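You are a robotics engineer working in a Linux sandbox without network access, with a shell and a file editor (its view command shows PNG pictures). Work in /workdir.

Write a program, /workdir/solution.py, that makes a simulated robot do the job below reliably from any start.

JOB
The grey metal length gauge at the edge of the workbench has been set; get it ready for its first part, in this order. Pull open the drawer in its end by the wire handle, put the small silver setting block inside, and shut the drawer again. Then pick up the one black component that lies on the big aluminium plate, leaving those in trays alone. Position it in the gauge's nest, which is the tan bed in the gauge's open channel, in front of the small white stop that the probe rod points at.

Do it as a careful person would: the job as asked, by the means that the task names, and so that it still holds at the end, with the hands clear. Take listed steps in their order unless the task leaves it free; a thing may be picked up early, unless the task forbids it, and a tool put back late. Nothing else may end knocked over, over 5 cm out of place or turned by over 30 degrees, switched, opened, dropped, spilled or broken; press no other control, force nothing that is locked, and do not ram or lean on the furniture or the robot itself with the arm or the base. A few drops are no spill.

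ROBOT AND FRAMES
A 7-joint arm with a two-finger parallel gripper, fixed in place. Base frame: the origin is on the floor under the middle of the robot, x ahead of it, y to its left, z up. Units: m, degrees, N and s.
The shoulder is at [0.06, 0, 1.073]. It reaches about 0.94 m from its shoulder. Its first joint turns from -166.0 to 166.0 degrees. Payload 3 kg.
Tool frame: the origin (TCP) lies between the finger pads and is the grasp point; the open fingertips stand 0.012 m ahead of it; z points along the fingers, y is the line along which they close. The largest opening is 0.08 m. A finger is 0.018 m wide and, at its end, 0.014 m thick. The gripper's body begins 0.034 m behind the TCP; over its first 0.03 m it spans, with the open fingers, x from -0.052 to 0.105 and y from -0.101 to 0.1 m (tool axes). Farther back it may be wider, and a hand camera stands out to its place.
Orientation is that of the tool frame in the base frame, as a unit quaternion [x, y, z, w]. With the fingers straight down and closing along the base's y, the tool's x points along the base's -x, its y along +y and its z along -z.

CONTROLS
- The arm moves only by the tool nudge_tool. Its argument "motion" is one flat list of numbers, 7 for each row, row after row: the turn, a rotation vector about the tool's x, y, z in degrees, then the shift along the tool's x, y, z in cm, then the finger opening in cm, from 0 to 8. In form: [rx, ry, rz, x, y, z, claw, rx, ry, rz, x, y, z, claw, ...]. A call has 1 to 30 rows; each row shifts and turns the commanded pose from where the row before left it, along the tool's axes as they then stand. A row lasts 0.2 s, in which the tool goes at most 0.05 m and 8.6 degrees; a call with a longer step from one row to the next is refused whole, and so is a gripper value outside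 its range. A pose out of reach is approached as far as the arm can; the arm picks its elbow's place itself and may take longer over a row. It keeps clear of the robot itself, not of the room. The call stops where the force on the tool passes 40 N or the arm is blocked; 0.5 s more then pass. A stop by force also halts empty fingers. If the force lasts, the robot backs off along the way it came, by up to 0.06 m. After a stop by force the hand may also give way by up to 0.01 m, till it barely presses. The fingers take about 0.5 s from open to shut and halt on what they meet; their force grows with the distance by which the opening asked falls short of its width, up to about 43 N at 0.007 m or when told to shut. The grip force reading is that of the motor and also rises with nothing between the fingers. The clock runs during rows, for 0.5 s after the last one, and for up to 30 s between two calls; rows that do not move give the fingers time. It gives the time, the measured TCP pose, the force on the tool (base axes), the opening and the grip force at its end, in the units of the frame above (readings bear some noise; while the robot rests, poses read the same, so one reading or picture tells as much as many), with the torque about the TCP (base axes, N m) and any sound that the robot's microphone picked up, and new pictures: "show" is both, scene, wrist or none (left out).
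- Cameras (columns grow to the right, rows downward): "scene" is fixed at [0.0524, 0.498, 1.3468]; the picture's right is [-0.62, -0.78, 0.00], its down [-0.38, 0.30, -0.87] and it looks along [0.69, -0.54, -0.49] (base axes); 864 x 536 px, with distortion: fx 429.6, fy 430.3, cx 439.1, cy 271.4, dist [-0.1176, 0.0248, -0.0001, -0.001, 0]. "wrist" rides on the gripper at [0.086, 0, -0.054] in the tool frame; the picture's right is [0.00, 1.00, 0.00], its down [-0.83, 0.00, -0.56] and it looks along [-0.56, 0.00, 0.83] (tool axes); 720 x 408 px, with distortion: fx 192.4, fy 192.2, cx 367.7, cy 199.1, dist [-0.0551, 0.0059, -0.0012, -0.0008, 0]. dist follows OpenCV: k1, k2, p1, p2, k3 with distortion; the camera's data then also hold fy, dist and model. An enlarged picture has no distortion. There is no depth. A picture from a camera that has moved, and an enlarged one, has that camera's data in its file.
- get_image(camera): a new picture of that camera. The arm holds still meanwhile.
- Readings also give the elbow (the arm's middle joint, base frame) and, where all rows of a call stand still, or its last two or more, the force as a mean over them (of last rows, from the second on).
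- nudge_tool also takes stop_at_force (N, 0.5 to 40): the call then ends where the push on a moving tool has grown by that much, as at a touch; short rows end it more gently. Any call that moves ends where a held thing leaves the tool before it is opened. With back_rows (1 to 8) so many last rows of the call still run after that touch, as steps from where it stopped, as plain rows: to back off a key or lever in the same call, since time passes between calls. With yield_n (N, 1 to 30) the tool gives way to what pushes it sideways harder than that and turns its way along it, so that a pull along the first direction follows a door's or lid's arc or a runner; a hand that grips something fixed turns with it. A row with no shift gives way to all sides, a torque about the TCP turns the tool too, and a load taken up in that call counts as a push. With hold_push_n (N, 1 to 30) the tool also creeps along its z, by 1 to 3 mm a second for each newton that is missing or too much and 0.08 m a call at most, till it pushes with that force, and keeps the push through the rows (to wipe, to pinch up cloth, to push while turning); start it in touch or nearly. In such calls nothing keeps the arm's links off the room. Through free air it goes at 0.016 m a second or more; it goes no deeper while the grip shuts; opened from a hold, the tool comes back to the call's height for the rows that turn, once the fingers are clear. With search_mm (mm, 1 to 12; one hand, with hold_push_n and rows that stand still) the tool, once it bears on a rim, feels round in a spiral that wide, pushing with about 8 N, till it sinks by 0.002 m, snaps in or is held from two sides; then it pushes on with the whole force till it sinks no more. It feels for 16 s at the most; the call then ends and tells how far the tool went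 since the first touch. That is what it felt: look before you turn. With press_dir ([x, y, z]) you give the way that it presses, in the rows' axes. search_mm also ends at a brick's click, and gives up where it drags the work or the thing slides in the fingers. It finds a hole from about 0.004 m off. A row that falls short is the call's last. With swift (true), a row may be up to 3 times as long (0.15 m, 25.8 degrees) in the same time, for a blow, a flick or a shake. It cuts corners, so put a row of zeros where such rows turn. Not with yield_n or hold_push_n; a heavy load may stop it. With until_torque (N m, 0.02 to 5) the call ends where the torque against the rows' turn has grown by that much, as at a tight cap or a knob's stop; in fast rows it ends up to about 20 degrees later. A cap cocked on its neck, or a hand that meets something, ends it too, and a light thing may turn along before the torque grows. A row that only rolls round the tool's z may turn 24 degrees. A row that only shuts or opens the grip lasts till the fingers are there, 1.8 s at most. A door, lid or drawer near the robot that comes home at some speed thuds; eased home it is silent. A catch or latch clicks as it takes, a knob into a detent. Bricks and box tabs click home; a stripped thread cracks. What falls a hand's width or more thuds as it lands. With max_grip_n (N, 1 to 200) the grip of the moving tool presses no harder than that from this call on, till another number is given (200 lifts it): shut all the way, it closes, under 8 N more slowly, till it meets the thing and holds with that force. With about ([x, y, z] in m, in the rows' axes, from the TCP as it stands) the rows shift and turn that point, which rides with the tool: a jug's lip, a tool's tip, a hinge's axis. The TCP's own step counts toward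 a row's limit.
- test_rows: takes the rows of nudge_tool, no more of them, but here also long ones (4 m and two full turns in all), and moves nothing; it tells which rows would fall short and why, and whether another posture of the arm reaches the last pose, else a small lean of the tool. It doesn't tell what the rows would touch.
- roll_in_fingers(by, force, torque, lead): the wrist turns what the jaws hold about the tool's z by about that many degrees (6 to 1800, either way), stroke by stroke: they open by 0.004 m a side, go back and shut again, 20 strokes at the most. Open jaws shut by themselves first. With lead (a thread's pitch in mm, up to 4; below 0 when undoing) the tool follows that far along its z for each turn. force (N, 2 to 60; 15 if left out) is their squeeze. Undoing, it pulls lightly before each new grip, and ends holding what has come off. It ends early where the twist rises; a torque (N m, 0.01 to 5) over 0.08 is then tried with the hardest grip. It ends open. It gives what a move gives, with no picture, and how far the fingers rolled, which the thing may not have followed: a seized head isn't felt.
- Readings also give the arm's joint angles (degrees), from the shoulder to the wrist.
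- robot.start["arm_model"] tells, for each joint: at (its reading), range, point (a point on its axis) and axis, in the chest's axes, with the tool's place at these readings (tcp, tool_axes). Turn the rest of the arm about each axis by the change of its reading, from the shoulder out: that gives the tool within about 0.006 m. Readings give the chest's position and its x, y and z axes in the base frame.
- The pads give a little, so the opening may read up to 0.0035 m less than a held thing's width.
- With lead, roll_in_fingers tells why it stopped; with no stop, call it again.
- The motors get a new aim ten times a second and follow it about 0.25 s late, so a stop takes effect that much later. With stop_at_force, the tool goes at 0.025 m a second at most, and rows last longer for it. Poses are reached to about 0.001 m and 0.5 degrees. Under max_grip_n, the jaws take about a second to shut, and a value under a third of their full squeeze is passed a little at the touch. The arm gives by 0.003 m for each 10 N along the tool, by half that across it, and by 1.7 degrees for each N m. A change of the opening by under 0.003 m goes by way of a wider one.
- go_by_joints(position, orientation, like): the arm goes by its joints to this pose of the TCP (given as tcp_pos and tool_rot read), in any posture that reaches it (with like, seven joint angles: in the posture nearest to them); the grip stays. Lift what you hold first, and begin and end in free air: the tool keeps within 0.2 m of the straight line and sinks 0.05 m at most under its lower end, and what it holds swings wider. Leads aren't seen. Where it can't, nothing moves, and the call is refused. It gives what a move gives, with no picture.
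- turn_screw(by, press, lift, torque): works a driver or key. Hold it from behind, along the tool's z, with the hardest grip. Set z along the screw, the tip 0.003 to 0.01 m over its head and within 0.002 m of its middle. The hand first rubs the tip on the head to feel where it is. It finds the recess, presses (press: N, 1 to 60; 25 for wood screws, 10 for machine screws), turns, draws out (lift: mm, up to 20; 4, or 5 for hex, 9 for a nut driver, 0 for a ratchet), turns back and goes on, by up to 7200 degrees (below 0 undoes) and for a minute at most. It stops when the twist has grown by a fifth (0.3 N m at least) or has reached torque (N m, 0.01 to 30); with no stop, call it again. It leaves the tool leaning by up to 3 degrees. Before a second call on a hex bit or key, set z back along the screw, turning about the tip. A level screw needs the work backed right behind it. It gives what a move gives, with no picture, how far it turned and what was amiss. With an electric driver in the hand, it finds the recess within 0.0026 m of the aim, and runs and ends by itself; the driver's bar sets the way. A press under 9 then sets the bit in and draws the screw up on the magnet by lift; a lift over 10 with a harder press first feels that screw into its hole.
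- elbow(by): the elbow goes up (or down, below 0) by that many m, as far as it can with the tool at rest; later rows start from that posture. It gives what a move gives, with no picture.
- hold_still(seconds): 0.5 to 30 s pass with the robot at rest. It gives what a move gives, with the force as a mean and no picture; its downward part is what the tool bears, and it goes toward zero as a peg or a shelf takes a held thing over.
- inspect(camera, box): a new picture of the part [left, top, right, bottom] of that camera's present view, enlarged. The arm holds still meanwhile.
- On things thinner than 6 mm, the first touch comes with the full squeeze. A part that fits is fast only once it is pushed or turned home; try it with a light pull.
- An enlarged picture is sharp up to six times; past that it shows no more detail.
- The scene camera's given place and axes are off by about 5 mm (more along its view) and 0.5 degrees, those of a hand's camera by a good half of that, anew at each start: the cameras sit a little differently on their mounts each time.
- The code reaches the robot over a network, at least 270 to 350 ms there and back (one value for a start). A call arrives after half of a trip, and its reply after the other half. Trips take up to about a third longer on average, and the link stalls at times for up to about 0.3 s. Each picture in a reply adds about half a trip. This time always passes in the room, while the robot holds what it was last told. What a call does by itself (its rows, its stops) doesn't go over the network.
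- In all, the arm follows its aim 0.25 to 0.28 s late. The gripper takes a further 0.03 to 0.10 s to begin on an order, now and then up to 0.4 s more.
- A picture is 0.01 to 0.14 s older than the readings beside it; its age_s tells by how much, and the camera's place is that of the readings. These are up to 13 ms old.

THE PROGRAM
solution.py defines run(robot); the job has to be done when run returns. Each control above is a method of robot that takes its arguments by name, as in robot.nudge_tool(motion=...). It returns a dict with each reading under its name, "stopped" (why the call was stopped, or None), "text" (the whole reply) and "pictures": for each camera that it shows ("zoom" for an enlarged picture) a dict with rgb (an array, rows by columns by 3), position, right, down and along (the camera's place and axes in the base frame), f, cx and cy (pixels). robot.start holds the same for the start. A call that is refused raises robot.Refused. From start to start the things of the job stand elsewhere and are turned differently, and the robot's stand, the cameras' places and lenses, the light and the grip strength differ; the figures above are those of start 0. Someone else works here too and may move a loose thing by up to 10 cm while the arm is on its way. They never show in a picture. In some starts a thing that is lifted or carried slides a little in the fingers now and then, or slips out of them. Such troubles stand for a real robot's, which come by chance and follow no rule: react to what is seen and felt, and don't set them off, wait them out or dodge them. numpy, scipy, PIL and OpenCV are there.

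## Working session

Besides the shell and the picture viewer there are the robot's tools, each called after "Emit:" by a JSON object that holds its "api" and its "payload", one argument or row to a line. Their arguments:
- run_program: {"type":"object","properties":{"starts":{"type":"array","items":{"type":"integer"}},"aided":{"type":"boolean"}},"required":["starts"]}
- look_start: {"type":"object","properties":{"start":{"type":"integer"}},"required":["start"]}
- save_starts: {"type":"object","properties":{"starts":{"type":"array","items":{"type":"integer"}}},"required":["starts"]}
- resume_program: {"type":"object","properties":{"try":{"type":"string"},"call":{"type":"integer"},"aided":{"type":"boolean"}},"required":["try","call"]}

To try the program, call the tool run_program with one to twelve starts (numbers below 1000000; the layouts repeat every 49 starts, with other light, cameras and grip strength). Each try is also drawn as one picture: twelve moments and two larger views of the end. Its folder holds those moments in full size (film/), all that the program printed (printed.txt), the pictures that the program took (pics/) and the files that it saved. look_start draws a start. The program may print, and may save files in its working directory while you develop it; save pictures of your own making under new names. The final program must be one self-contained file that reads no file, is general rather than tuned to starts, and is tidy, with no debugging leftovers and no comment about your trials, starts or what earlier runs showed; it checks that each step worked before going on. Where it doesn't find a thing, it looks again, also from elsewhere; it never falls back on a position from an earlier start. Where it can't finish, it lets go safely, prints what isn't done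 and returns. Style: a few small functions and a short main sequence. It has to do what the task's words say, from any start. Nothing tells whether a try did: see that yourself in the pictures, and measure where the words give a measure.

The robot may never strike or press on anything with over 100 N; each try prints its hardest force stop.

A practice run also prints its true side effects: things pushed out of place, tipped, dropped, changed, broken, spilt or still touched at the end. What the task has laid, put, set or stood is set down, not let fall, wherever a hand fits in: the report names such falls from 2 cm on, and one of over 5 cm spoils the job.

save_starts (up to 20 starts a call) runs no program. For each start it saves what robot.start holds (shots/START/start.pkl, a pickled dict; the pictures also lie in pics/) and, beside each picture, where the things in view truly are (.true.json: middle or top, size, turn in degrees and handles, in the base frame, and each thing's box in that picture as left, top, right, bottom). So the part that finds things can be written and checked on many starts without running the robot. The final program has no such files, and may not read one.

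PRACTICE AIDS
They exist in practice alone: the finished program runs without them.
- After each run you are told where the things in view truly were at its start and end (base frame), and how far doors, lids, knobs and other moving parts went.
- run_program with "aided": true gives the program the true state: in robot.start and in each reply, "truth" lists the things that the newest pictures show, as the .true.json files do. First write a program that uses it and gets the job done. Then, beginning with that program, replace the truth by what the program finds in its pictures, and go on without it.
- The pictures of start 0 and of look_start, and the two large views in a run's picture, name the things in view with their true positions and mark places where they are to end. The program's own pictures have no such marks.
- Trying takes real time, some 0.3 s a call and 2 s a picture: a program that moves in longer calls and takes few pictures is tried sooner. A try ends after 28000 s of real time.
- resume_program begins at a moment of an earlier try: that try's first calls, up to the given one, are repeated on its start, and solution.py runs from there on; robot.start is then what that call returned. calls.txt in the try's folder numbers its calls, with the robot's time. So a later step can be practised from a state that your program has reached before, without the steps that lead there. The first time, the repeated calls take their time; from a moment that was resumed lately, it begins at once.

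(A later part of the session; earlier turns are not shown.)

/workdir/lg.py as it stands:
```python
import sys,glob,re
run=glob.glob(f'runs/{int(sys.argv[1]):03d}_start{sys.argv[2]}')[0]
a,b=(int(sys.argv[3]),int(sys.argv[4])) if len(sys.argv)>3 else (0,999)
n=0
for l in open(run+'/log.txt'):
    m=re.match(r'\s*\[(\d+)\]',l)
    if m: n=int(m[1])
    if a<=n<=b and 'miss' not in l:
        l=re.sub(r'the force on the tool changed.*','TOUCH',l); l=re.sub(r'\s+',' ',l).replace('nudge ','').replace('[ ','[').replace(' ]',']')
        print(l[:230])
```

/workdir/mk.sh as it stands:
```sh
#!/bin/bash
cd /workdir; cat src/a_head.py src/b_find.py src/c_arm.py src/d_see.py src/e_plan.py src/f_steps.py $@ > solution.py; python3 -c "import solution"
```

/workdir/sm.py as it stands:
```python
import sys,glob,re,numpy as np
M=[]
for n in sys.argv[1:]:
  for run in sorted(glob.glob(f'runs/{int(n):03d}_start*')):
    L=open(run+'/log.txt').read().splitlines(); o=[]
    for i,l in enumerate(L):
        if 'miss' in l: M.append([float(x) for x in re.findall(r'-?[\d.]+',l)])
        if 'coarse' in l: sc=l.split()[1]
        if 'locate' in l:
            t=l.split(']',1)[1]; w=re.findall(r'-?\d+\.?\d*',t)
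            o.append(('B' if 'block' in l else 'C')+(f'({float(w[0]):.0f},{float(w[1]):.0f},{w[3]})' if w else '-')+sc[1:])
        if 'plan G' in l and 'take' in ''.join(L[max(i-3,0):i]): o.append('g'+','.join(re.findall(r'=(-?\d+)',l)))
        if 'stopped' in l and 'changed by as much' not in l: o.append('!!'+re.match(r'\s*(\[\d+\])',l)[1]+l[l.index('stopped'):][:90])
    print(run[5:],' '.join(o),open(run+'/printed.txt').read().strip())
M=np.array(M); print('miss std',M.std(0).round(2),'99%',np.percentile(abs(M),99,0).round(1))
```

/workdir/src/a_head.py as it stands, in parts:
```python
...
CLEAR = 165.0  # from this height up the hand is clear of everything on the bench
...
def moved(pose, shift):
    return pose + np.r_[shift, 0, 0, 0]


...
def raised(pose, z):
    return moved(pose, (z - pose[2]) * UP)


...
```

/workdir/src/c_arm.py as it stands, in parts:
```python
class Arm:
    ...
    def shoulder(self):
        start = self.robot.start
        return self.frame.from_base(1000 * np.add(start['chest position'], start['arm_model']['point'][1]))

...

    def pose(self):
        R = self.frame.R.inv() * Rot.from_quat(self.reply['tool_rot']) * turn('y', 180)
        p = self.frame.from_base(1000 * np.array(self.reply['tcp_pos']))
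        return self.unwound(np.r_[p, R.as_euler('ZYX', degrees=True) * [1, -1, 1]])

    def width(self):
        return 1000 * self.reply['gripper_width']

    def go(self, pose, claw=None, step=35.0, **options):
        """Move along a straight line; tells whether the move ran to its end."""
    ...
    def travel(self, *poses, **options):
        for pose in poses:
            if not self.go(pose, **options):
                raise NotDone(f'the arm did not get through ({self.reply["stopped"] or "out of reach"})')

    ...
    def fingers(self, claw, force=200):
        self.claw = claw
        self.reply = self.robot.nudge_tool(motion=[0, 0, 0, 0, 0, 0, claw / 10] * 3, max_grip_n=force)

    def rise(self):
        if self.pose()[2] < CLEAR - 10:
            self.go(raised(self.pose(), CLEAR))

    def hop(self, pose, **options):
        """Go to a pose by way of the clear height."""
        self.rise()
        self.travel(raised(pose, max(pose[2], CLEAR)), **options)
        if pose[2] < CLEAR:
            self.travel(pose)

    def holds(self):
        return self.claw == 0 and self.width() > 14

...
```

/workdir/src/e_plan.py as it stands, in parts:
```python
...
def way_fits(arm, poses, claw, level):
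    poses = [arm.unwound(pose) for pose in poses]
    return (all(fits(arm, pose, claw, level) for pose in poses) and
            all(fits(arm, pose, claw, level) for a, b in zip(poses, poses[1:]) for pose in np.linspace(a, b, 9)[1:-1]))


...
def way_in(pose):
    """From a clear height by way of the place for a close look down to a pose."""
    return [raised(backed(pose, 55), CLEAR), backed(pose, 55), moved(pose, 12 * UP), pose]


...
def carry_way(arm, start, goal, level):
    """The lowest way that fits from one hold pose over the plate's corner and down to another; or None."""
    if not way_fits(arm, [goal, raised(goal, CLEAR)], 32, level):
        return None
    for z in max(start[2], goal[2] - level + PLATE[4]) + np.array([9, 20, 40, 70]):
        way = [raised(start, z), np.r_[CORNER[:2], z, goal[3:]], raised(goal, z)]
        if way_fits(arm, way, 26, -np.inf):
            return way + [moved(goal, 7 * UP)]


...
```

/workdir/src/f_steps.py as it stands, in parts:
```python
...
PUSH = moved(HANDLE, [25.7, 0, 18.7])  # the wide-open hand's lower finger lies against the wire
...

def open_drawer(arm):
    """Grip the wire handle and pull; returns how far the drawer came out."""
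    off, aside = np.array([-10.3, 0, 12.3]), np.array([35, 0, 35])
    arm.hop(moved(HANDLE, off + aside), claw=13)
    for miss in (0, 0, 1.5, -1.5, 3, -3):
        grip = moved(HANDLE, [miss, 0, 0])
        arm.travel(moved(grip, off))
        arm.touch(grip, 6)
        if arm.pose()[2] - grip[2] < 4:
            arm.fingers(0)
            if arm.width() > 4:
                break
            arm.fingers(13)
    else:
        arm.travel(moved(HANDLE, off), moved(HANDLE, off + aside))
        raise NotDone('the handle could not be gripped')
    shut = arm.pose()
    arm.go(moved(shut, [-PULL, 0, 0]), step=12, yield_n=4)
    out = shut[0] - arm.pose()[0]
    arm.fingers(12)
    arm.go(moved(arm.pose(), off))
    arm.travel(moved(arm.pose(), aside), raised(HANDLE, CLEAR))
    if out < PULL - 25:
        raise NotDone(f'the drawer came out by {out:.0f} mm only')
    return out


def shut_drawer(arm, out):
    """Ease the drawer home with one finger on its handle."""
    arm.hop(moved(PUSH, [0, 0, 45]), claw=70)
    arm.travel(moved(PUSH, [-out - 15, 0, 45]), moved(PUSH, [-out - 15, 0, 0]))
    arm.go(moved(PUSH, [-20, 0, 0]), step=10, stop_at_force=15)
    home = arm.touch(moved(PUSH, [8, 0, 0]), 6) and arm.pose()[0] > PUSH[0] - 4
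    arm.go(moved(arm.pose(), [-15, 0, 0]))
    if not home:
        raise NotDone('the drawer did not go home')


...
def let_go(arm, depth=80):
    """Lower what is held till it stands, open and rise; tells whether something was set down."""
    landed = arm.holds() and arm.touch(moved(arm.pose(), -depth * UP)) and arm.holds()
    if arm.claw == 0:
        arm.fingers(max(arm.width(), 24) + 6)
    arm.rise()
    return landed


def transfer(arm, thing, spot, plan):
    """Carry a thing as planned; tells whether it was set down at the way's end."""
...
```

Emit:
{"api": "run_program", "payload": {
  "starts": [33,16,22,7],
  "aided": true
}}

```text
start 33: the program ran to its end; ended at 163 s after 82 calls; force stops 0; side effects: none; picture: runs/020_start33/film.png
truly, at the start (base frame, m): gauge drawer middle [0.454, -0.281, 0.79], slid to 0.0 (shut 0.0, open 0.15); setting block middle [0.501, -0.271, 0.837], turned 120.0 degrees; gauge drawer tray top [0.44, -0.281, 0.778], turned 0.0 degrees; finished component middle [0.73, -0.534, 0.868], turned 154.0 degrees; gauge nest top [0.65, -0.305, 0.832], turned 0.0 degrees; steel rod middle [0.571, -0.286, 0.836], turned 0.0 degrees; finished component middle [0.485, -0.396, 0.824], turned 0.0 degrees; thin air tube middle [0.652, -0.196, 0.821]; finished component middle [0.485, -0.396, 0.807], turned 0.0 degrees; finished component middle [0.518, -0.396, 0.807], turned 1.0 degrees; finished component middle [0.485, -0.439, 0.824], turned 1.0 degrees; finished component middle [0.452, -0.438, 0.824], turned -1.0 degrees; finished component middle [0.518, -0.439, 0.824], turned -1.0 degrees; finished component middle [0.551, -0.439, 0.824], turned 0.0 degrees; gauge probe middle [0.731, -0.305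, 0.836], slid to -0.0 (shut 0.0, open 0.036); nylon shim middle [0.809, -0.268, 0.902], turned 0.0 degrees
truly, at the end (base frame, m): gauge drawer middle [0.454, -0.281, 0.79], slid to -0.0 (shut 0.0, open 0.15); finished component middle [0.651, -0.306, 0.835], turned 90.0 degrees; gauge nest top [0.65, -0.305, 0.832], turned 0.0 degrees; steel rod middle [0.571, -0.286, 0.836], turned 0.0 degrees; gauge probe middle [0.731, -0.305, 0.836], slid to -0.0 (shut 0.0, open 0.036); nylon shim middle [0.809, -0.268, 0.902], turned 0.0 degrees; thin air tube middle [0.652, -0.196, 0.821]; nylon shim middle [0.819, -0.268, 0.902], turned 0.0 degrees; long nylon shim middle [0.833, -0.308, 0.902], turned 0.0 degrees; finished component middle [0.551, -0.439, 0.824], turned 0.0 degrees; finished component middle [0.584, -0.438, 0.807], turned -1.0 degrees; finished component middle [0.518, -0.396, 0.807], turned 1.0 degrees; finished component middle [0.485, -0.396, 0.824], turned 0.0 degrees; finished component middle [0.518, -0.439, 0.824], turned -1.0 degrees; finished component middle [0.584, -0.482, 0.824], turned 1.0 degrees; finished component middle [0.485, -0.396, 0.807], turned 0.0 degrees
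truly, parts that move: gauge drawer slides from 0 (shut) to 150 (open) mm: 0 at the start, 0 to 131.8 on the way, -0 at the end; gauge probe slides from 0 (shut) to 36 (open) mm: -0 at the start, -0 to -0 on the way, -0 at the end; reset button slides from 0 (shut) to 4 (open) mm: -0 at the start, -0 to -0 on the way, -0 at the end; gauge button slides from 0 (shut) to 4 (open) mm: -0 at the start, -0 to -0 on the way, -0 at the end; nip button slides from 0 (shut) to 4 (open) mm: -0 at the start, -0 to -0 on the way, -0 at the end; bench power switch turns from 0 (shut) to 90 (open) degrees: 90 at the start, 90 to 90 on the way, 90 at the end; second far bristle tips slides from 0 (shut) to 28 (open) mm: -0 at the start, -0 to -0 on the way, -0 at the end; far nipper jaw turns from 0 (shut) to 7 (open) degrees: 7 at the start, 7 to 7 on the way, 7 at the end

start 16: the program ran to its end; ended at 144 s after 69 calls; force stops 0; side effects: none; picture: runs/020_start16/film.png
truly, at the start (base frame, m): gauge drawer middle [0.131, 0.504, 0.79], slid to 0.0 (shut 0.0, open 0.15); setting block middle [0.157, 0.568, 0.837], turned -117.0 degrees; gauge drawer tray top [0.131, 0.49, 0.778], turned 90.0 degrees; finished component middle [0.415, 0.727, 0.868], turned -173.0 degrees; gauge nest top [0.155, 0.7, 0.832], turned 90.0 degrees; reset button middle [0.367, 0.266, 0.837], slid to -0.0 (shut 0.0, open 0.004); finished component middle [0.288, 0.502, 0.824], turned 89.0 degrees; gauge button middle [0.367, 0.217, 0.837], slid to -0.0 (shut 0.0, open 0.004); finished component middle [0.246, 0.535, 0.824], turned 90.0 degrees; finished component middle [0.331, 0.502, 0.824], turned 91.0 degrees; finished component middle [0.289, 0.535, 0.824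], turned 91.0 degrees; finished component middle [0.246, 0.535, 0.807], turned 90.0 degrees; nip button middle [0.367, 0.167, 0.837], slid to -0.0 (shut 0.0, open 0.004); finished component middle [0.374, 0.503, 0.841], turned 89.0 degrees; finished component middle [0.332, 0.535, 0.824], turned 88.0 degrees; finished component middle [0.289, 0.568, 0.824], turned 89.0 degrees
truly, at the end (base frame, m): gauge drawer middle [0.131, 0.504, 0.79], slid to -0.0 (shut 0.0, open 0.15); finished component middle [0.154, 0.7, 0.835], turned 180.0 degrees; gauge nest top [0.155, 0.7, 0.832], turned 90.0 degrees; steel rod middle [0.135, 0.621, 0.836], turned 90.0 degrees; gauge probe middle [0.155, 0.781, 0.836], slid to -0.0 (shut 0.0, open 0.036); nylon shim middle [0.118, 0.859, 0.902], turned 90.0 degrees; thin air tube middle [0.046, 0.702, 0.821]; nylon shim middle [0.118, 0.869, 0.902], turned 90.0 degrees; long nylon shim middle [0.158, 0.883, 0.902], turned 90.0 degrees; finished component middle [0.289, 0.601, 0.824], turned 90.0 degrees; finished component middle [0.288, 0.634, 0.807], turned 89.0 degrees; finished component middle [0.246, 0.568, 0.807], turned 91.0 degrees; finished component middle [0.289, 0.568, 0.824], turned 89.0 degrees; finished component middle [0.332, 0.634, 0.824], turned 91.0 degrees; blister tray middle [0.352, 0.568, 0.839], turned 90.0 degrees; blister tray middle [0.353, 0.568, 0.822], turned 90.0 degrees
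truly, parts that move: gauge drawer slides from 0 (shut) to 150 (open) mm: 0 at the start, 0 to 129.9 on the way, -0 at the end; reset button slides from 0 (shut) to 4 (open) mm: -0 at the start, -0 to -0 on the way, -0 at the end; gauge button slides from 0 (shut) to 4 (open) mm: -0 at the start, -0 to -0 on the way, -0 at the end; nip button slides from 0 (shut) to 4 (open) mm: -0 at the start, -0 to -0 on the way, -0 at the end; bench power switch turns from 0 (shut) to 90 (open) degrees: 90 at the start, 90 to 90 on the way, 90 at the end; second far bristle tips slides from 0 (shut) to 28 (open) mm: -0 at the start, -0 to -0 on the way, -0 at the end; gauge probe slides from 0 (shut) to 36 (open) mm: -0 at the start, -0 to -0 on the way, -0 at the end; far nipper jaw turns from 0 (shut) to 7 (open) degrees: 7 at the start, 7 to 7 on the way, 7 at the end

start 22: the program ran to its end; ended at 109 s after 50 calls; force stops 0; side effects: none; picture: runs/020_start22/film.png
truly, at the start (base frame, m): gauge drawer middle [0.554, -0.181, 0.79], slid to 0.0 (shut 0.0, open 0.15); setting block middle [0.511, -0.228, 0.837], turned -95.0 degrees; finished component middle [0.84, -0.454, 0.868], turned 154.0 degrees; gauge nest top [0.75, -0.205, 0.832], turned 0.0 degrees; steel rod middle [0.671, -0.186, 0.836], turned 0.0 degrees; finished component middle [0.585, -0.296, 0.824], turned 0.0 degrees; finished component middle [0.585, -0.296, 0.807], turned 0.0 degrees; thin air tube middle [0.752, -0.096, 0.821]; finished component middle [0.552, -0.338, 0.824], turned -1.0 degrees
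truly, at the end (base frame, m): gauge drawer middle [0.554, -0.181, 0.79], slid to -0.0 (shut 0.0, open 0.15); gauge drawer tray top [0.54, -0.181, 0.778], turned 0.0 degrees; finished component middle [0.84, -0.454, 0.868], turned 154.0 degrees; gauge nest top [0.75, -0.205, 0.832], turned 0.0 degrees; finished component middle [0.684, -0.382, 0.824], turned 1.0 degrees; second far bristle tips middle [0.631, -0.498, 0.928], slid to -0.0 (shut 0.0, open 0.028); finished component middle [0.651, -0.339, 0.824], turned 0.0 degrees; finished component middle [0.684, -0.338, 0.807], turned -1.0 degrees; second far bristle tuft middle [0.631, -0.498, 0.895], turned to -0.0 degrees (shut 0.0, open 50.0); finished component middle [0.684, -0.424, 0.807], turned 1.0 degrees; blister tray middle [0.618, -0.402, 0.839], turned 0.0 degrees; far nipper jaw middle [0.632, -0.533, 0.951], turned to 7.0 degrees (shut 0.0, open 7.0); first far bristle tips middle [0.6, -0.504, 0.928], slid to -0.0 (shut 0.0, open 0.028); finished component middle [0.618, -0.339, 0.824], turned -1.0 degrees; finished component middle [0.651, -0.424, 0.807], turned 0.0 degrees; finished component middle [0.685, -0.51, 0.841], turned -1.0 degrees
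truly, parts that move: gauge drawer slides from 0 (shut) to 150 (open) mm: 0 at the start, 0 to 130.4 on the way, -0 at the end; reset button slides from 0 (shut) to 4 (open) mm: -0 at the start, -0 to -0 on the way, -0 at the end; gauge button slides from 0 (shut) to 4 (open) mm: -0 at the start, -0 to -0 on the way, -0 at the end; nip button slides from 0 (shut) to 4 (open) mm: -0 at the start, -0 to -0 on the way, -0 at the end; bench power switch turns from 0 (shut) to 90 (open) degrees: 90 at the start, 90 to 90 on the way, 90 at the end; gauge probe slides from 0 (shut) to 36 (open) mm: -0 at the start, -0 to -0 on the way, -0 at the end; second far bristle tips slides from 0 (shut) to 28 (open) mm: -0 at the start, -0 to -0 on the way, -0 at the end; second far bristle tuft turns from 0 (shut) to 50 (open) degrees: -0 at the start, -0 to -0 on the way, -0 at the end
Not done: put the component in the nest. Reason: the arm did not get through (out of reach).

start 7: the program ran to its end; ended at 115 s after 55 calls; force stops 0; side effects: none; picture: runs/020_start7/film.png
truly, at the start (base frame, m): gauge drawer middle [0.481, 0.354, 0.79], slid to 0.0 (shut 0.0, open 0.15); setting block middle [0.505, 0.289, 0.837], turned -91.0 degrees; finished component middle [0.732, 0.542, 0.868], turned 62.0 degrees; gauge nest top [0.505, 0.55, 0.832], turned 90.0 degrees; thin air tube middle [0.396, 0.552, 0.821]; steel rod middle [0.485, 0.471, 0.836], turned 90.0 degrees; gauge probe middle [0.505, 0.631, 0.836], slid to -0.0 (shut 0.0, open 0.036); finished component middle [0.596, 0.385, 0.824], turned 90.0 degrees; finished component middle [0.596, 0.418, 0.807], turned 91.0 degrees; finished component middle [0.596, 0.385, 0.807], turned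 90.0 degrees
truly, at the end (base frame, m): gauge drawer middle [0.481, 0.354, 0.79], slid to -0.0 (shut 0.0, open 0.15); finished component middle [0.732, 0.542, 0.868], turned 62.0 degrees; gauge nest top [0.505, 0.55, 0.832], turned 90.0 degrees; finished component middle [0.682, 0.484, 0.824], turned 91.0 degrees; finished component middle [0.639, 0.451, 0.824], turned 90.0 degrees; finished component middle [0.638, 0.484, 0.807], turned 89.0 degrees; second far bristle tips middle [0.798, 0.431, 0.928], slid to -0.0 (shut 0.0, open 0.028); blister tray middle [0.702, 0.418, 0.839], turned 90.0 degrees; finished component middle [0.639, 0.418, 0.824], turned 89.0 degrees; finished component middle [0.724, 0.484, 0.807], turned 91.0 degrees; second far bristle tuft middle [0.798, 0.431, 0.895], turned to -0.0 degrees (shut 0.0, open 50.0); blister tray middle [0.703, 0.418, 0.822], turned 90.0 degrees; far nipper jaw middle [0.833, 0.432, 0.951], turned to 7.0 degrees (shut 0.0, open 7.0); first far bristle tips middle [0.804, 0.4, 0.928], slid to -0.0 (shut 0.0, open 0.028); finished component middle [0.724, 0.451, 0.807], turned 90.0 degrees; finished component middle [0.596, 0.418, 0.807], turned 91.0 degrees
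truly, parts that move: gauge drawer slides from 0 (shut) to 150 (open) mm: 0 at the start, 0 to 129.9 on the way, -0 at the end; gauge probe slides from 0 (shut) to 36 (open) mm: -0 at the start, -0 to -0 on the way, -0 at the end; reset button slides from 0 (shut) to 4 (open) mm: -0 at the start, -0 to -0 on the way, -0 at the end; gauge button slides from 0 (shut) to 4 (open) mm: -0 at the start, -0 to -0 on the way, -0 at the end; nip button slides from 0 (shut) to 4 (open) mm: -0 at the start, -0 to -0 on the way, -0 at the end; bench power switch turns from 0 (shut) to 90 (open) degrees: 90 at the start, 90 to 90 on the way, 90 at the end; second far bristle tips slides from 0 (shut) to 28 (open) mm: -0 at the start, -0 to -0 on the way, -0 at the end; second far bristle tuft turns from 0 (shut) to 50 (open) degrees: -0 at the start, -0 to -0 on the way, -0 at the end
Not done: put the component in the nest. Reason: the arm did not get through (out of reach).
```

```bash
cd /workdir && python3 sm.py 20; python3 lg.py 20 22 42 60; python3 lg.py 20 7 44 60; python3 lg.py 20 16 10 20;  python3 lg.py 20 16 38 50
```

```text
020_start16 B(-133,-2,153).85 B(-132,-2,153).84 B(-340,24,0).72 C(26,-256,99).67 C(27,-260,7).97 g0,0,5,0,0 C(-0,2,356).81 
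020_start22 B(-239,-23,86).90 B(-239,-23,86).89 B(-342,24,0).74 C(90,-248,155).75 Not done: put the component in the nest. Reason: the arm did not get through (out of reach).
020_start33 B(-150,34,120).91 B(-149,34,120).84 B(-341,23,0).73 C(81,-228,63).78 C(80,-228,64).96 g3,0,20,0,0 C(-12,-102,0).94 C(-12,-102,0).99 g0,0,0,0,0 C(0,0,360).86 
020_start7 B(-261,0,0).82 B-.19 B(-164,-21,174).89 B(-164,-21,174).90 B(-340,24,0).77 C(-8,-227,246).79 Not done: put the component in the nest. Reason: the arm did not get through (out of reach).
miss std [1.03 1.19 1.14] 99% [2.8 3.4 3.6]
 [42] t84 [-424.8 24.5 5.6] [-64.8 -26.8 46.1] F [0. 0.8 0.1] w69.8/0 [-18 8 -37 158 68 61 -38] 
 [43] t90 [-296.4 26.1 6.7] [-65.2 -26.9 45.9] F [-1.1 -0.7 -1.] w69.9/0 [-12 16 -27 144 80 60 -30] 
 [44] t96 [-277.4 24.5 6.6] [-65.5 -27.1 45.7] F [-2.6 -0.7 -1.1] w70.5/2 [-12 18 -26 141 81 60 -28] stopped in row 23: TOUCH 
 [45] t97 [-291.8 25.5 7.7] [-64.9 -26.9 46.1] F [-0.2 -0.4 0.2] w69.7/0 [-12 17 -27 143 80 60 -29] 
 [46] t98 [-292.1 29.7 161.8] [-65.4 -26.9 45.4] F [-0.7 0.6 0.3] w69.7/0 [-12 -11 -28 148 59 58 -3] 
 [47] t102 [-18. -110.4 169.9] [-49.9 20.3 0.1] F [-0.3 0.3 0.8] w79.8/0 [1 33 -29 93 9 39 22] 
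 [48] pic 8 search 
 coarse 0.75 [90. -247. 33.] 
 locate component [-35 145 -298 -72 33] (array([90. , -247.8, 33.]), 155, 0.49) 
 plan Grasp(quarter=0, twist=-8, pitch=-35, roll=4, shift=0) [-11.7 -100.4 55. 132. -35. 0.] z 59 
 [49] t107 [12. -157.2 166.9] [23.4 -0.1 1.6] F [0. 0. -1.1] w38.5/0 [-25 65 -8 26 8 90 -52] 
 [50] t109 [1.5 -160.1 160.9] [38.1 -7. -6.7] F [-0.3 -0.5 -0.3] w38.5/0 [-23 49 -5 58 -6 71 -63] 
 [44] t82 [-302.5 23.3 162.4] [-0.3 -0. 0.2] F [1.3 0.5 -0.9] w79.5/0 [40 -4 -10 136 -1 49 -59] 
 [45] t87 [-275.2 25. 166.9] [-65. -26.8 45.9] F [1. 0.8 0.9] w69.7/0 [33 13 -16 117 45 87 -16] 
 [46] t88 [-276.6 26.2 51.] [-65. -26.9 46.3] F [0.2 0.4 0.2] w69.7/0 [32 25 -14 119 50 78 -25] 
 [47] t90 [-421.1 23.4 54.7] [-65.1 -26.6 46.1] F [-0.3 -0.3 0.4] w69.7/0 [24 22 -22 123 40 84 -35] 
 [48] t92 [-421.2 23.1 6.9] [-64.5 -26.7 46.1] F [0.7 -0.6 -0.5] w69.7/0 [23 29 -20 121 42 81 -39] 
 [49] t97 [-297.3 25.7 4.9] [-65.1 -26.8 46.] F [-0.5 -2. -0.9] w70.0/0 [30 30 -14 118 50 76 -30] 
 [50] t103 [-276.2 25. 5.7] [-65.3 -26.9 45.6] F [1. -1.2 -1.8] w70.4/1 [31 30 -13 117 51 75 -28] stopped in row 25: TOUCH 
 [51] t104 [-292.1 25.1 5.7] [-65.3 -26.9 45.6] F [0.5 0.9 0.] w69.8/0 [30 30 -14 118 50 76 -29] 
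 [52] t106 [-293. 21. 166.5] [-65.4 -26.9 45.2] F [0.9 0. -0.1] w69.8/0 [30 12 -15 118 43 87 -16] 
 [53] t111 [-20.7 -108.8 166.7] [-50.4 20. 0.6] F [-0.2 -0.6 -0.4] w79.8/0 [56 34 -15 88 11 39 -2] 
 [54] pic 10 search 
 coarse 0.79 [-8. -226. 33.] 
 locate component [-35 145 -298 -72 33] (array([-8. , -226.8, 33.]), 246, 0.55) 
 plan Grasp(quarter=2, twist=0, pitch=-40, roll=-4, shift=0) [-11.4 -99.5 55. 400. -40. 0.] z 59 
 [55] t115 [-13.8 -137.6 164.6] [-7.2 -2. -1.4] F [0.4 -0.3 0.9] w35.3/0 [46 60 -6 36 3 85 -41] 
 [10] t22 [-278.7 24.1 165.8] [-65. -27.1 46.1] F [0.2 -0.1 0.3] w12.9/0 [80 -17 -13 155 70 48 0] 
 [11] t24 [-278. 24. 33.1] [-64.9 -26.6 46.] F [0.1 -0.8 -0.3] w12.9/0 [80 6 -13 151 91 49 -26] 
 [12] t25 [-314.7 25.3 0.5] [-64.9 -26.7 46.1] F [1.3 0.1 -0.6] w12.9/0 [78 9 -13 155 94 51 -34] 
 [13] t30 [-303.9 24.5 -12.4] [-65. -27.2 45.7] F [0.9 -0.6 -0.2] w12.8/0 [78 13 -12 152 96 51 -35] 
 [14] t32 [-303.6 24.6 -11.9] [-65.1 -27.2 45.8] F [-0.2 1.3 2.4] w7.5/45 [78 13 -12 152 96 52 -35] 
 [15] t35 [-432.6 24.5 -11.7] [-64.9 -27.2 46.2] F [1.7 1.4 3.6] w7.5/45 [70 3 -18 169 88 53 -44] 
 [16] t36 [-433.2 25. -12.3] [-65.1 -27.2 46.1] F [1.5 2.1 2.2] w12.8/1 [70 3 -18 169 88 53 -45] 
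 [17] t37 [-443.7 25.8 0.1] [-65. -27. 46.] F [0.3 0.2 0.2] w12.7/0 [69 -2 -18 172 84 52 -42] 
 [18] t39 [-408.1 25.3 35.4] [-65.2 -27.2 45.7] F [-0.7 0.6 -0.7] w12.7/0 [71 -9 -15 171 81 50 -30] 
 [19] t41 [-304.5 24.5 165.8] [-65.3 -26.9 45.7] F [0.1 0.1 0.1] w12.7/0 [74 -21 -9 159 69 50 0] 
 [20] t45 [-178.8 25.2 165.2] [0.2 0.3 -0.] F [0.5 0.1 0.4] w79.7/0 [78 1 5 129 0 50 -8] 
 [38] t76 [-300.1 28.7 164.7] [-0.4 -0.2 -0.] F [-0.8 -0.3 -0.6] w79.8/0 [72 -19 9 151 4 48 -12] 
 [39] t80 [-277.7 24.7 165.] [-64.8 -26.8 46.2] F [1. 0.2 -0.3] w69.8/0 [72 -16 -5 155 72 50 -1] 
 [40] t82 [-276.9 25.5 52.8] [-64.7 -26.7 46.3] F [0. -0.4 0.] w69.8/0 [72 3 -4 152 88 48 -23] 
 [41] t84 [-422.8 23.8 52.8] [-65.3 -26.8 45.6] F [-0.2 0.1 0.1] w69.8/0 [53 -16 0 174 77 53 -27] 
 [42] t86 [-423.7 25.2 6.5] [-65.1 -26.9 45.7] F [-0.2 -0.2 -0.1] w69.8/0 [53 -2 0 170 86 51 -39] 
 [43] t92 [-297. 24.7 7.3] [-64.8 -26.7 46.5] F [0.7 -2. -3.3] w70.5/1 [59 10 8 153 93 48 -32] 
 [44] t97 [-277.1 24.4 6.3] [-65.1 -27. 45.8] F [0.1 -2. -2.3] w70.3/1 [59 12 8 150 92 46 -30] stopped in row 23: TOUCH 
 [45] t98 [-291.9 24.6 6.8] [-65.1 -26.9 45.9] F [1. 0.3 -0.5] w70.3/0 [59 10 8 152 93 47 -31] 
 [46] t100 [-293.3 23.2 165.7] [-65.2 -27. 45.6] F [0.2 -0.2 0.3] w70.3/0 [56 -19 9 157 74 55 -1] 
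 [47] t104 [-22. -109.4 166.5] [-50.2 19.8 -0.1] F [0.4 0. -0.3] w79.8/0 [70 25 6 100 -21 40 49] 
 [48] pic 8 search 
 coarse 0.67 [27. -259. 33.] 
 locate component [-35 145 -298 -72 33] (array([25.5, -256. , 33.]), 99, 0.47) 
 plan Grasp(quarter=2, twist=0, pitch=5, roll=0, shift=0) [0.2 -0. 24. 360. 5. 3.] z 56 
 [49] t107 [23.6 -250.2 165.3] [-81. 5.3 0.3] F [-0.3 0.4 -1.] w35.3/0 [65 57 2 42 -6 78 58] 
 [50] t109 [25.3 -249.5 100.1] [-80.9 4.9 0.1] F [-0.3 0.3 0.3] w35.3/0 [65 59 2 48 -6 70 58] 
```

```bash
cd /workdir && python3 - <<'E'
p='src/c_arm.py'; s=open(p).read()
a,b=s.index('    def hop('),s.index('    def holds(')
s=s[:a]+s[b:]
s=s.replace('''    def pose(self):''','''    def drawn_in(self, pose, radius=680):
        """The pose brought toward the shoulder, to where the hand can take any lean."""
        outward = (pose[:3] - self.shoulder()) * [1, 1, 0]
        return moved(pose, outward * min(radius / np.linalg.norm(outward) - 1, 0))

    def pose(self):''')
open(p,'w').write(s)
p='src/f_steps.py'; s=open(p).read()
s=s.replace("arm.hop(","hop(arm, ")
s=s.replace("def open_drawer(",'''def hop(arm, pose, claw):
    """Go to a pose by way of the clear height, turning nearer in if the straight way is out of reach."""
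    arm.rise()
    here, there = arm.pose(), raised(pose, CLEAR)
    if not way_fits(arm, [here, there], claw, 0):
        arm.travel(arm.drawn_in(here), arm.drawn_in(there))
    arm.travel(there, pose, claw=claw)


def open_drawer(''')
s=s.replace("""    arm.travel(moved(PUSH, [-out - 15, 0, 45]), moved(PUSH, [-out - 15, 0, 0]))""","""    arm.travel(*(moved(PUSH, [x - out, 0, z]) for x, z in ((10, 42), (-15, 16), (-15, 0))))""")
s=s.replace("""        arm.fingers(max(arm.width(), 24) + 6)
    arm.rise()
""","""        arm.fingers(max(arm.width(), 24) + 6)
    if arm.pose()[2] < 80:
        for pose in way_in(arm.pose())[2:0:-1]:
            arm.go(pose)
    arm.rise()
""")
open(p,'w').write(s)
p='src/e_plan.py'; s=open(p).read()
s=s.replace("way_fits(arm, [goal, raised(goal, CLEAR)], 32, level)","way_fits(arm, way_in(goal), 32, level)")
open(p,'w').write(s)
E
./mk.sh src/dbg.py
```

```text
(no output)
```

Emit:
{"api": "run_program", "payload": {
  "starts": [22,7,1,14],
  "aided": true
}}

```text
start 22: the program ran to its end; ended at 185 s after 95 calls; force stops 0; side effects: none; picture: runs/021_start22/film.png
truly, at the start (base frame, m): gauge drawer middle [0.554, -0.181, 0.79], slid to 0.0 (shut 0.0, open 0.15); setting block middle [0.511, -0.228, 0.837], turned -95.0 degrees; finished component middle [0.84, -0.454, 0.868], turned 154.0 degrees; gauge nest top [0.75, -0.205, 0.832], turned 0.0 degrees; steel rod middle [0.671, -0.186, 0.836], turned 0.0 degrees; finished component middle [0.585, -0.296, 0.824], turned 0.0 degrees; finished component middle [0.585, -0.296, 0.807], turned 0.0 degrees; thin air tube middle [0.752, -0.096, 0.821]; finished component middle [0.552, -0.338, 0.824], turned -1.0 degrees
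truly, at the end (base frame, m): gauge drawer middle [0.554, -0.181, 0.79], slid to -0.0 (shut 0.0, open 0.15); finished component middle [0.753, -0.206, 0.835], turned 90.0 degrees; gauge nest top [0.75, -0.205, 0.832], turned 0.0 degrees; steel rod middle [0.671, -0.186, 0.836], turned 0.0 degrees; gauge probe middle [0.831, -0.205, 0.836], slid to -0.0 (shut 0.0, open 0.036); thin air tube middle [0.752, -0.096, 0.821]; long nylon shim middle [0.933, -0.208, 0.902], turned 0.0 degrees; finished component middle [0.651, -0.339, 0.824], turned 0.0 degrees; finished component middle [0.684, -0.338, 0.807], turned -1.0 degrees; finished component middle [0.618, -0.296, 0.807], turned 1.0 degrees; finished component middle [0.585, -0.296, 0.824], turned 0.0 degrees; finished component middle [0.618, -0.339, 0.824], turned -1.0 degrees; finished component middle [0.684, -0.382, 0.824], turned 1.0 degrees; finished component middle [0.585, -0.339, 0.824], turned 1.0 degrees; blister tray middle [0.618, -0.402, 0.839], turned 0.0 degrees; finished component middle [0.552, -0.338, 0.824], turned -1.0 degrees
truly, parts that move: gauge drawer slides from 0 (shut) to 150 (open) mm: 0 at the start, 0 to 131 on the way, -0 at the end; reset button slides from 0 (shut) to 4 (open) mm: -0 at the start, -0 to -0 on the way, -0 at the end; gauge button slides from 0 (shut) to 4 (open) mm: -0 at the start, -0 to -0 on the way, -0 at the end; nip button slides from 0 (shut) to 4 (open) mm: -0 at the start, -0 to -0 on the way, -0 at the end; bench power switch turns from 0 (shut) to 90 (open) degrees: 90 at the start, 90 to 90 on the way, 90 at the end; gauge probe slides from 0 (shut) to 36 (open) mm: -0 at the start, -0 to -0 on the way, -0 at the end; second far bristle tips slides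 from 0 (shut) to 28 (open) mm: -0 at the start, -0 to -0 on the way, -0 at the end; first far bristle tips slides from 0 (shut) to 28 (open) mm: -0 at the start, -0 to -0 on the way, -0 at the end
Not done: put the component in the nest. Reason: the component lies where the hand cannot take it.

start 7: the program ran to its end; ended at 190 s after 96 calls; force stops 0; side effects: none; picture: runs/021_start7/film.png
truly, at the start (base frame, m): gauge drawer middle [0.481, 0.354, 0.79], slid to 0.0 (shut 0.0, open 0.15); setting block middle [0.505, 0.289, 0.837], turned -91.0 degrees; finished component middle [0.732, 0.542, 0.868], turned 62.0 degrees; gauge nest top [0.505, 0.55, 0.832], turned 90.0 degrees; thin air tube middle [0.396, 0.552, 0.821]; steel rod middle [0.485, 0.471, 0.836], turned 90.0 degrees; gauge probe middle [0.505, 0.631, 0.836], slid to -0.0 (shut 0.0, open 0.036); finished component middle [0.596, 0.385, 0.824], turned 90.0 degrees; finished component middle [0.596, 0.418, 0.807], turned 91.0 degrees; finished component middle [0.596, 0.385, 0.807], turned 90.0 degrees
truly, at the end (base frame, m): finished component middle [0.503, 0.552, 0.835], turned 180.0 degrees; gauge nest top [0.505, 0.55, 0.832], turned 90.0 degrees; steel rod middle [0.485, 0.471, 0.836], turned 90.0 degrees; gauge probe middle [0.505, 0.631, 0.836], slid to -0.0 (shut 0.0, open 0.036); thin air tube middle [0.396, 0.552, 0.821]; long nylon shim middle [0.508, 0.733, 0.902], turned 90.0 degrees; finished component middle [0.639, 0.451, 0.824], turned 90.0 degrees; finished component middle [0.638, 0.484, 0.807], turned 89.0 degrees; finished component middle [0.596, 0.418, 0.807], turned 91.0 degrees; finished component middle [0.639, 0.418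, 0.824], turned 89.0 degrees; finished component middle [0.682, 0.484, 0.824], turned 91.0 degrees; blister tray middle [0.702, 0.418, 0.839], turned 90.0 degrees; blister tray middle [0.703, 0.418, 0.822], turned 90.0 degrees; finished component middle [0.724, 0.484, 0.807], turned 91.0 degrees; blister tray middle [0.703, 0.418, 0.805], turned 90.0 degrees; finished component middle [0.724, 0.451, 0.807], turned 90.0 degrees
truly, parts that move: gauge drawer slides from 0 (shut) to 150 (open) mm: 0 at the start, 0 to 131.3 on the way, -0 at the end; gauge probe slides from 0 (shut) to 36 (open) mm: -0 at the start, -0 to -0 on the way, -0 at the end; reset button slides from 0 (shut) to 4 (open) mm: -0 at the start, -0 to -0 on the way, -0 at the end; gauge button slides from 0 (shut) to 4 (open) mm: -0 at the start, -0 to -0 on the way, -0 at the end; nip button slides from 0 (shut) to 4 (open) mm: -0 at the start, -0 to -0 on the way, -0 at the end; bench power switch turns from 0 (shut) to 90 (open) degrees: 90 at the start, 90 to 90 on the way, 90 at the end; second far bristle tips slides from 0 (shut) to 28 (open) mm: -0 at the start, -0 to -0 on the way, -0 at the end; far nipper jaw turns from 0 (shut) to 7 (open) degrees: 7 at the start, 7 to 7 on the way, 7 at the end

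start 1: the program ran to its end; ended at 203 s after 105 calls; force stops 0; side effects: none; picture: runs/021_start1/film.png
truly, at the start (base frame, m): gauge drawer middle [0.59, 0.263, 0.79], slid to 0.0 (shut 0.0, open 0.15); setting block middle [0.52, 0.286, 0.837], turned -13.0 degrees; finished component middle [0.912, 0.253, 0.868], turned 135.0 degrees; gauge nest top [0.746, 0.385, 0.832], turned 45.0 degrees; steel rod middle [0.676, 0.343, 0.836], turned 45.0 degrees; finished component middle [0.693, 0.205, 0.824], turned 45.0 degrees; thin air tube middle [0.67, 0.464, 0.821]; finished component middle [0.693, 0.204, 0.807], turned 45.0 degrees; finished component middle [0.716, 0.228, 0.807], turned 46.0 degrees; finished component middle [0.7, 0.151, 0.824], turned 44.0 degrees; finished component middle [0.724, 0.174, 0.824], turned 46.0 degrees; finished component middle [0.747, 0.197, 0.824], turned 44.0 degrees
truly, at the end (base frame, m): gauge drawer middle [0.59, 0.263, 0.79], slid to -0.0 (shut 0.0, open 0.15); finished component middle [0.744, 0.382, 0.835], turned 134.0 degrees; gauge nest top [0.746, 0.385, 0.832], turned 45.0 degrees; steel rod middle [0.676, 0.343, 0.836], turned 45.0 degrees; gauge probe middle [0.803, 0.443, 0.836], slid to -0.0 (shut 0.0, open 0.036); nylon shim middle [0.832, 0.524, 0.902], turned 45.0 degrees; thin air tube middle [0.67, 0.464, 0.821]; finished component middle [0.771, 0.221, 0.824], turned 45.0 degrees; finished component middle [0.793, 0.244, 0.807], turned 44.0 degrees; finished component middle [0.716, 0.228, 0.807], turned 46.0 degrees; finished component middle [0.693, 0.205, 0.824], turned 45.0 degrees; finished component middle [0.747, 0.197, 0.824], turned 44.0 degrees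; finished component middle [0.824, 0.213, 0.824], turned 46.0 degrees; finished component middle [0.724, 0.174, 0.824], turned 46.0 degrees; blister tray middle [0.793, 0.153, 0.839], turned 45.0 degrees; finished component middle [0.7, 0.151, 0.824], turned 44.0 degrees
truly, parts that move: gauge drawer slides from 0 (shut) to 150 (open) mm: 0 at the start, 0 to 129.4 on the way, -0 at the end; reset button slides from 0 (shut) to 4 (open) mm: -0 at the start, -0 to -0 on the way, -0 at the end; gauge button slides from 0 (shut) to 4 (open) mm: -0 at the start, -0 to -0 on the way, -0 at the end; nip button slides from 0 (shut) to 4 (open) mm: -0 at the start, -0 to -0 on the way, -0 at the end; bench power switch turns from 0 (shut) to 90 (open) degrees: 90 at the start, 90 to 90 on the way, 90 at the end; gauge probe slides from 0 (shut) to 36 (open) mm: -0 at the start, -0 to -0 on the way, -0 at the end; second far bristle tips slides from 0 (shut) to 28 (open) mm: -0 at the start, -0 to -0 on the way, -0 at the end; second far bristle tuft turns from 0 (shut) to 50 (open) degrees: -0 at the start, -0 to -0 on the way, -0 at the end

start 14: the program ran to its end; ended at 175 s after 92 calls; force stops 0; side effects: none; picture: runs/021_start14/film.png
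truly, at the start (base frame, m): gauge drawer middle [0.182, 0.553, 0.79], slid to 0.0 (shut 0.0, open 0.15); setting block middle [0.184, 0.498, 0.837], turned -63.0 degrees; gauge drawer tray top [0.181, 0.54, 0.778], turned 90.0 degrees; finished component middle [0.455, 0.758, 0.868], turned 57.0 degrees; gauge nest top [0.205, 0.75, 0.832], turned 90.0 degrees; bench power switch middle [0.417, 0.164, 0.84], turned to 90.0 degrees (shut 0.0, open 90.0); nip button middle [0.417, 0.217, 0.837], slid to -0.0 (shut 0.0, open 0.004); gauge button middle [0.417, 0.267, 0.837], slid to -0.0 (shut 0.0, open 0.004); reset button middle [0.417, 0.315, 0.837], slid to -0.0 (shut 0.0, open 0.004); ink pad middle [0.54, 0.205, 0.788], turned 90.0 degrees; parts scale tare button middle [0.536, 0.055, 0.799], slid to -0.0 (shut 0.0, open 0.002); parts scale middle [0.45, 0.0, 0.789], turned 90.0 degrees; raw component middle [0.53, 0.363, 0.787], turned 93.0 degrees; raw component middle [0.582, 0.363, 0.787], turned 97.0 degrees; good bin middle [0.69, 0.09, 0.81], turned 92.0 degrees; raw component middle [0.52, 0.414, 0.787], turned 90.0 degrees
truly, at the end (base frame, m): gauge drawer middle [0.182, 0.553, 0.79], slid to 0.0 (shut 0.0, open 0.15); gauge drawer tray top [0.181, 0.54, 0.778], turned 90.0 degrees; finished component middle [0.204, 0.751, 0.835], turned -180.0 degrees; gauge nest top [0.205, 0.75, 0.832], turned 90.0 degrees; steel rod middle [0.186, 0.671, 0.836], turned 90.0 degrees; gauge probe middle [0.205, 0.831, 0.836], slid to -0.0 (shut 0.0, open 0.036); nylon shim middle [0.169, 0.909, 0.902], turned 90.0 degrees; thin air tube middle [0.096, 0.751, 0.821]; nylon shim middle [0.168, 0.919, 0.902], turned 90.0 degrees; long nylon shim middle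 [0.208, 0.932, 0.902], turned 90.0 degrees; finished component middle [0.339, 0.651, 0.824], turned 90.0 degrees; finished component middle [0.339, 0.683, 0.807], turned 89.0 degrees; finished component middle [0.296, 0.617, 0.807], turned 91.0 degrees; finished component middle [0.339, 0.618, 0.824], turned 89.0 degrees; finished component middle [0.382, 0.683, 0.824], turned 91.0 degrees; blister tray middle [0.403, 0.618, 0.839], turned 90.0 degrees
truly, parts that move: gauge drawer slides from 0 (shut) to 150 (open) mm: 0 at the start, 0 to 128.9 on the way, 0 at the end; bench power switch turns from 0 (shut) to 90 (open) degrees: 90 at the start, 90 to 90 on the way, 90 at the end; nip button slides from 0 (shut) to 4 (open) mm: -0 at the start, -0 to -0 on the way, -0 at the end; gauge button slides from 0 (shut) to 4 (open) mm: -0 at the start, -0 to -0 on the way, -0 at the end; reset button slides from 0 (shut) to 4 (open) mm: -0 at the start, -0 to -0 on the way, -0 at the end; parts scale tare button slides from 0 (shut) to 2 (open) mm: -0 at the start, -0 to -0 on the way, -0 at the end; gauge probe slides from 0 (shut) to 36 (open) mm: -0 at the start, -0 to -0 on the way, -0 at the end; second far bristle tips slides from 0 (shut) to 28 (open) mm: -0 at the start, -0 to -0 on the way, -0 at the end
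```

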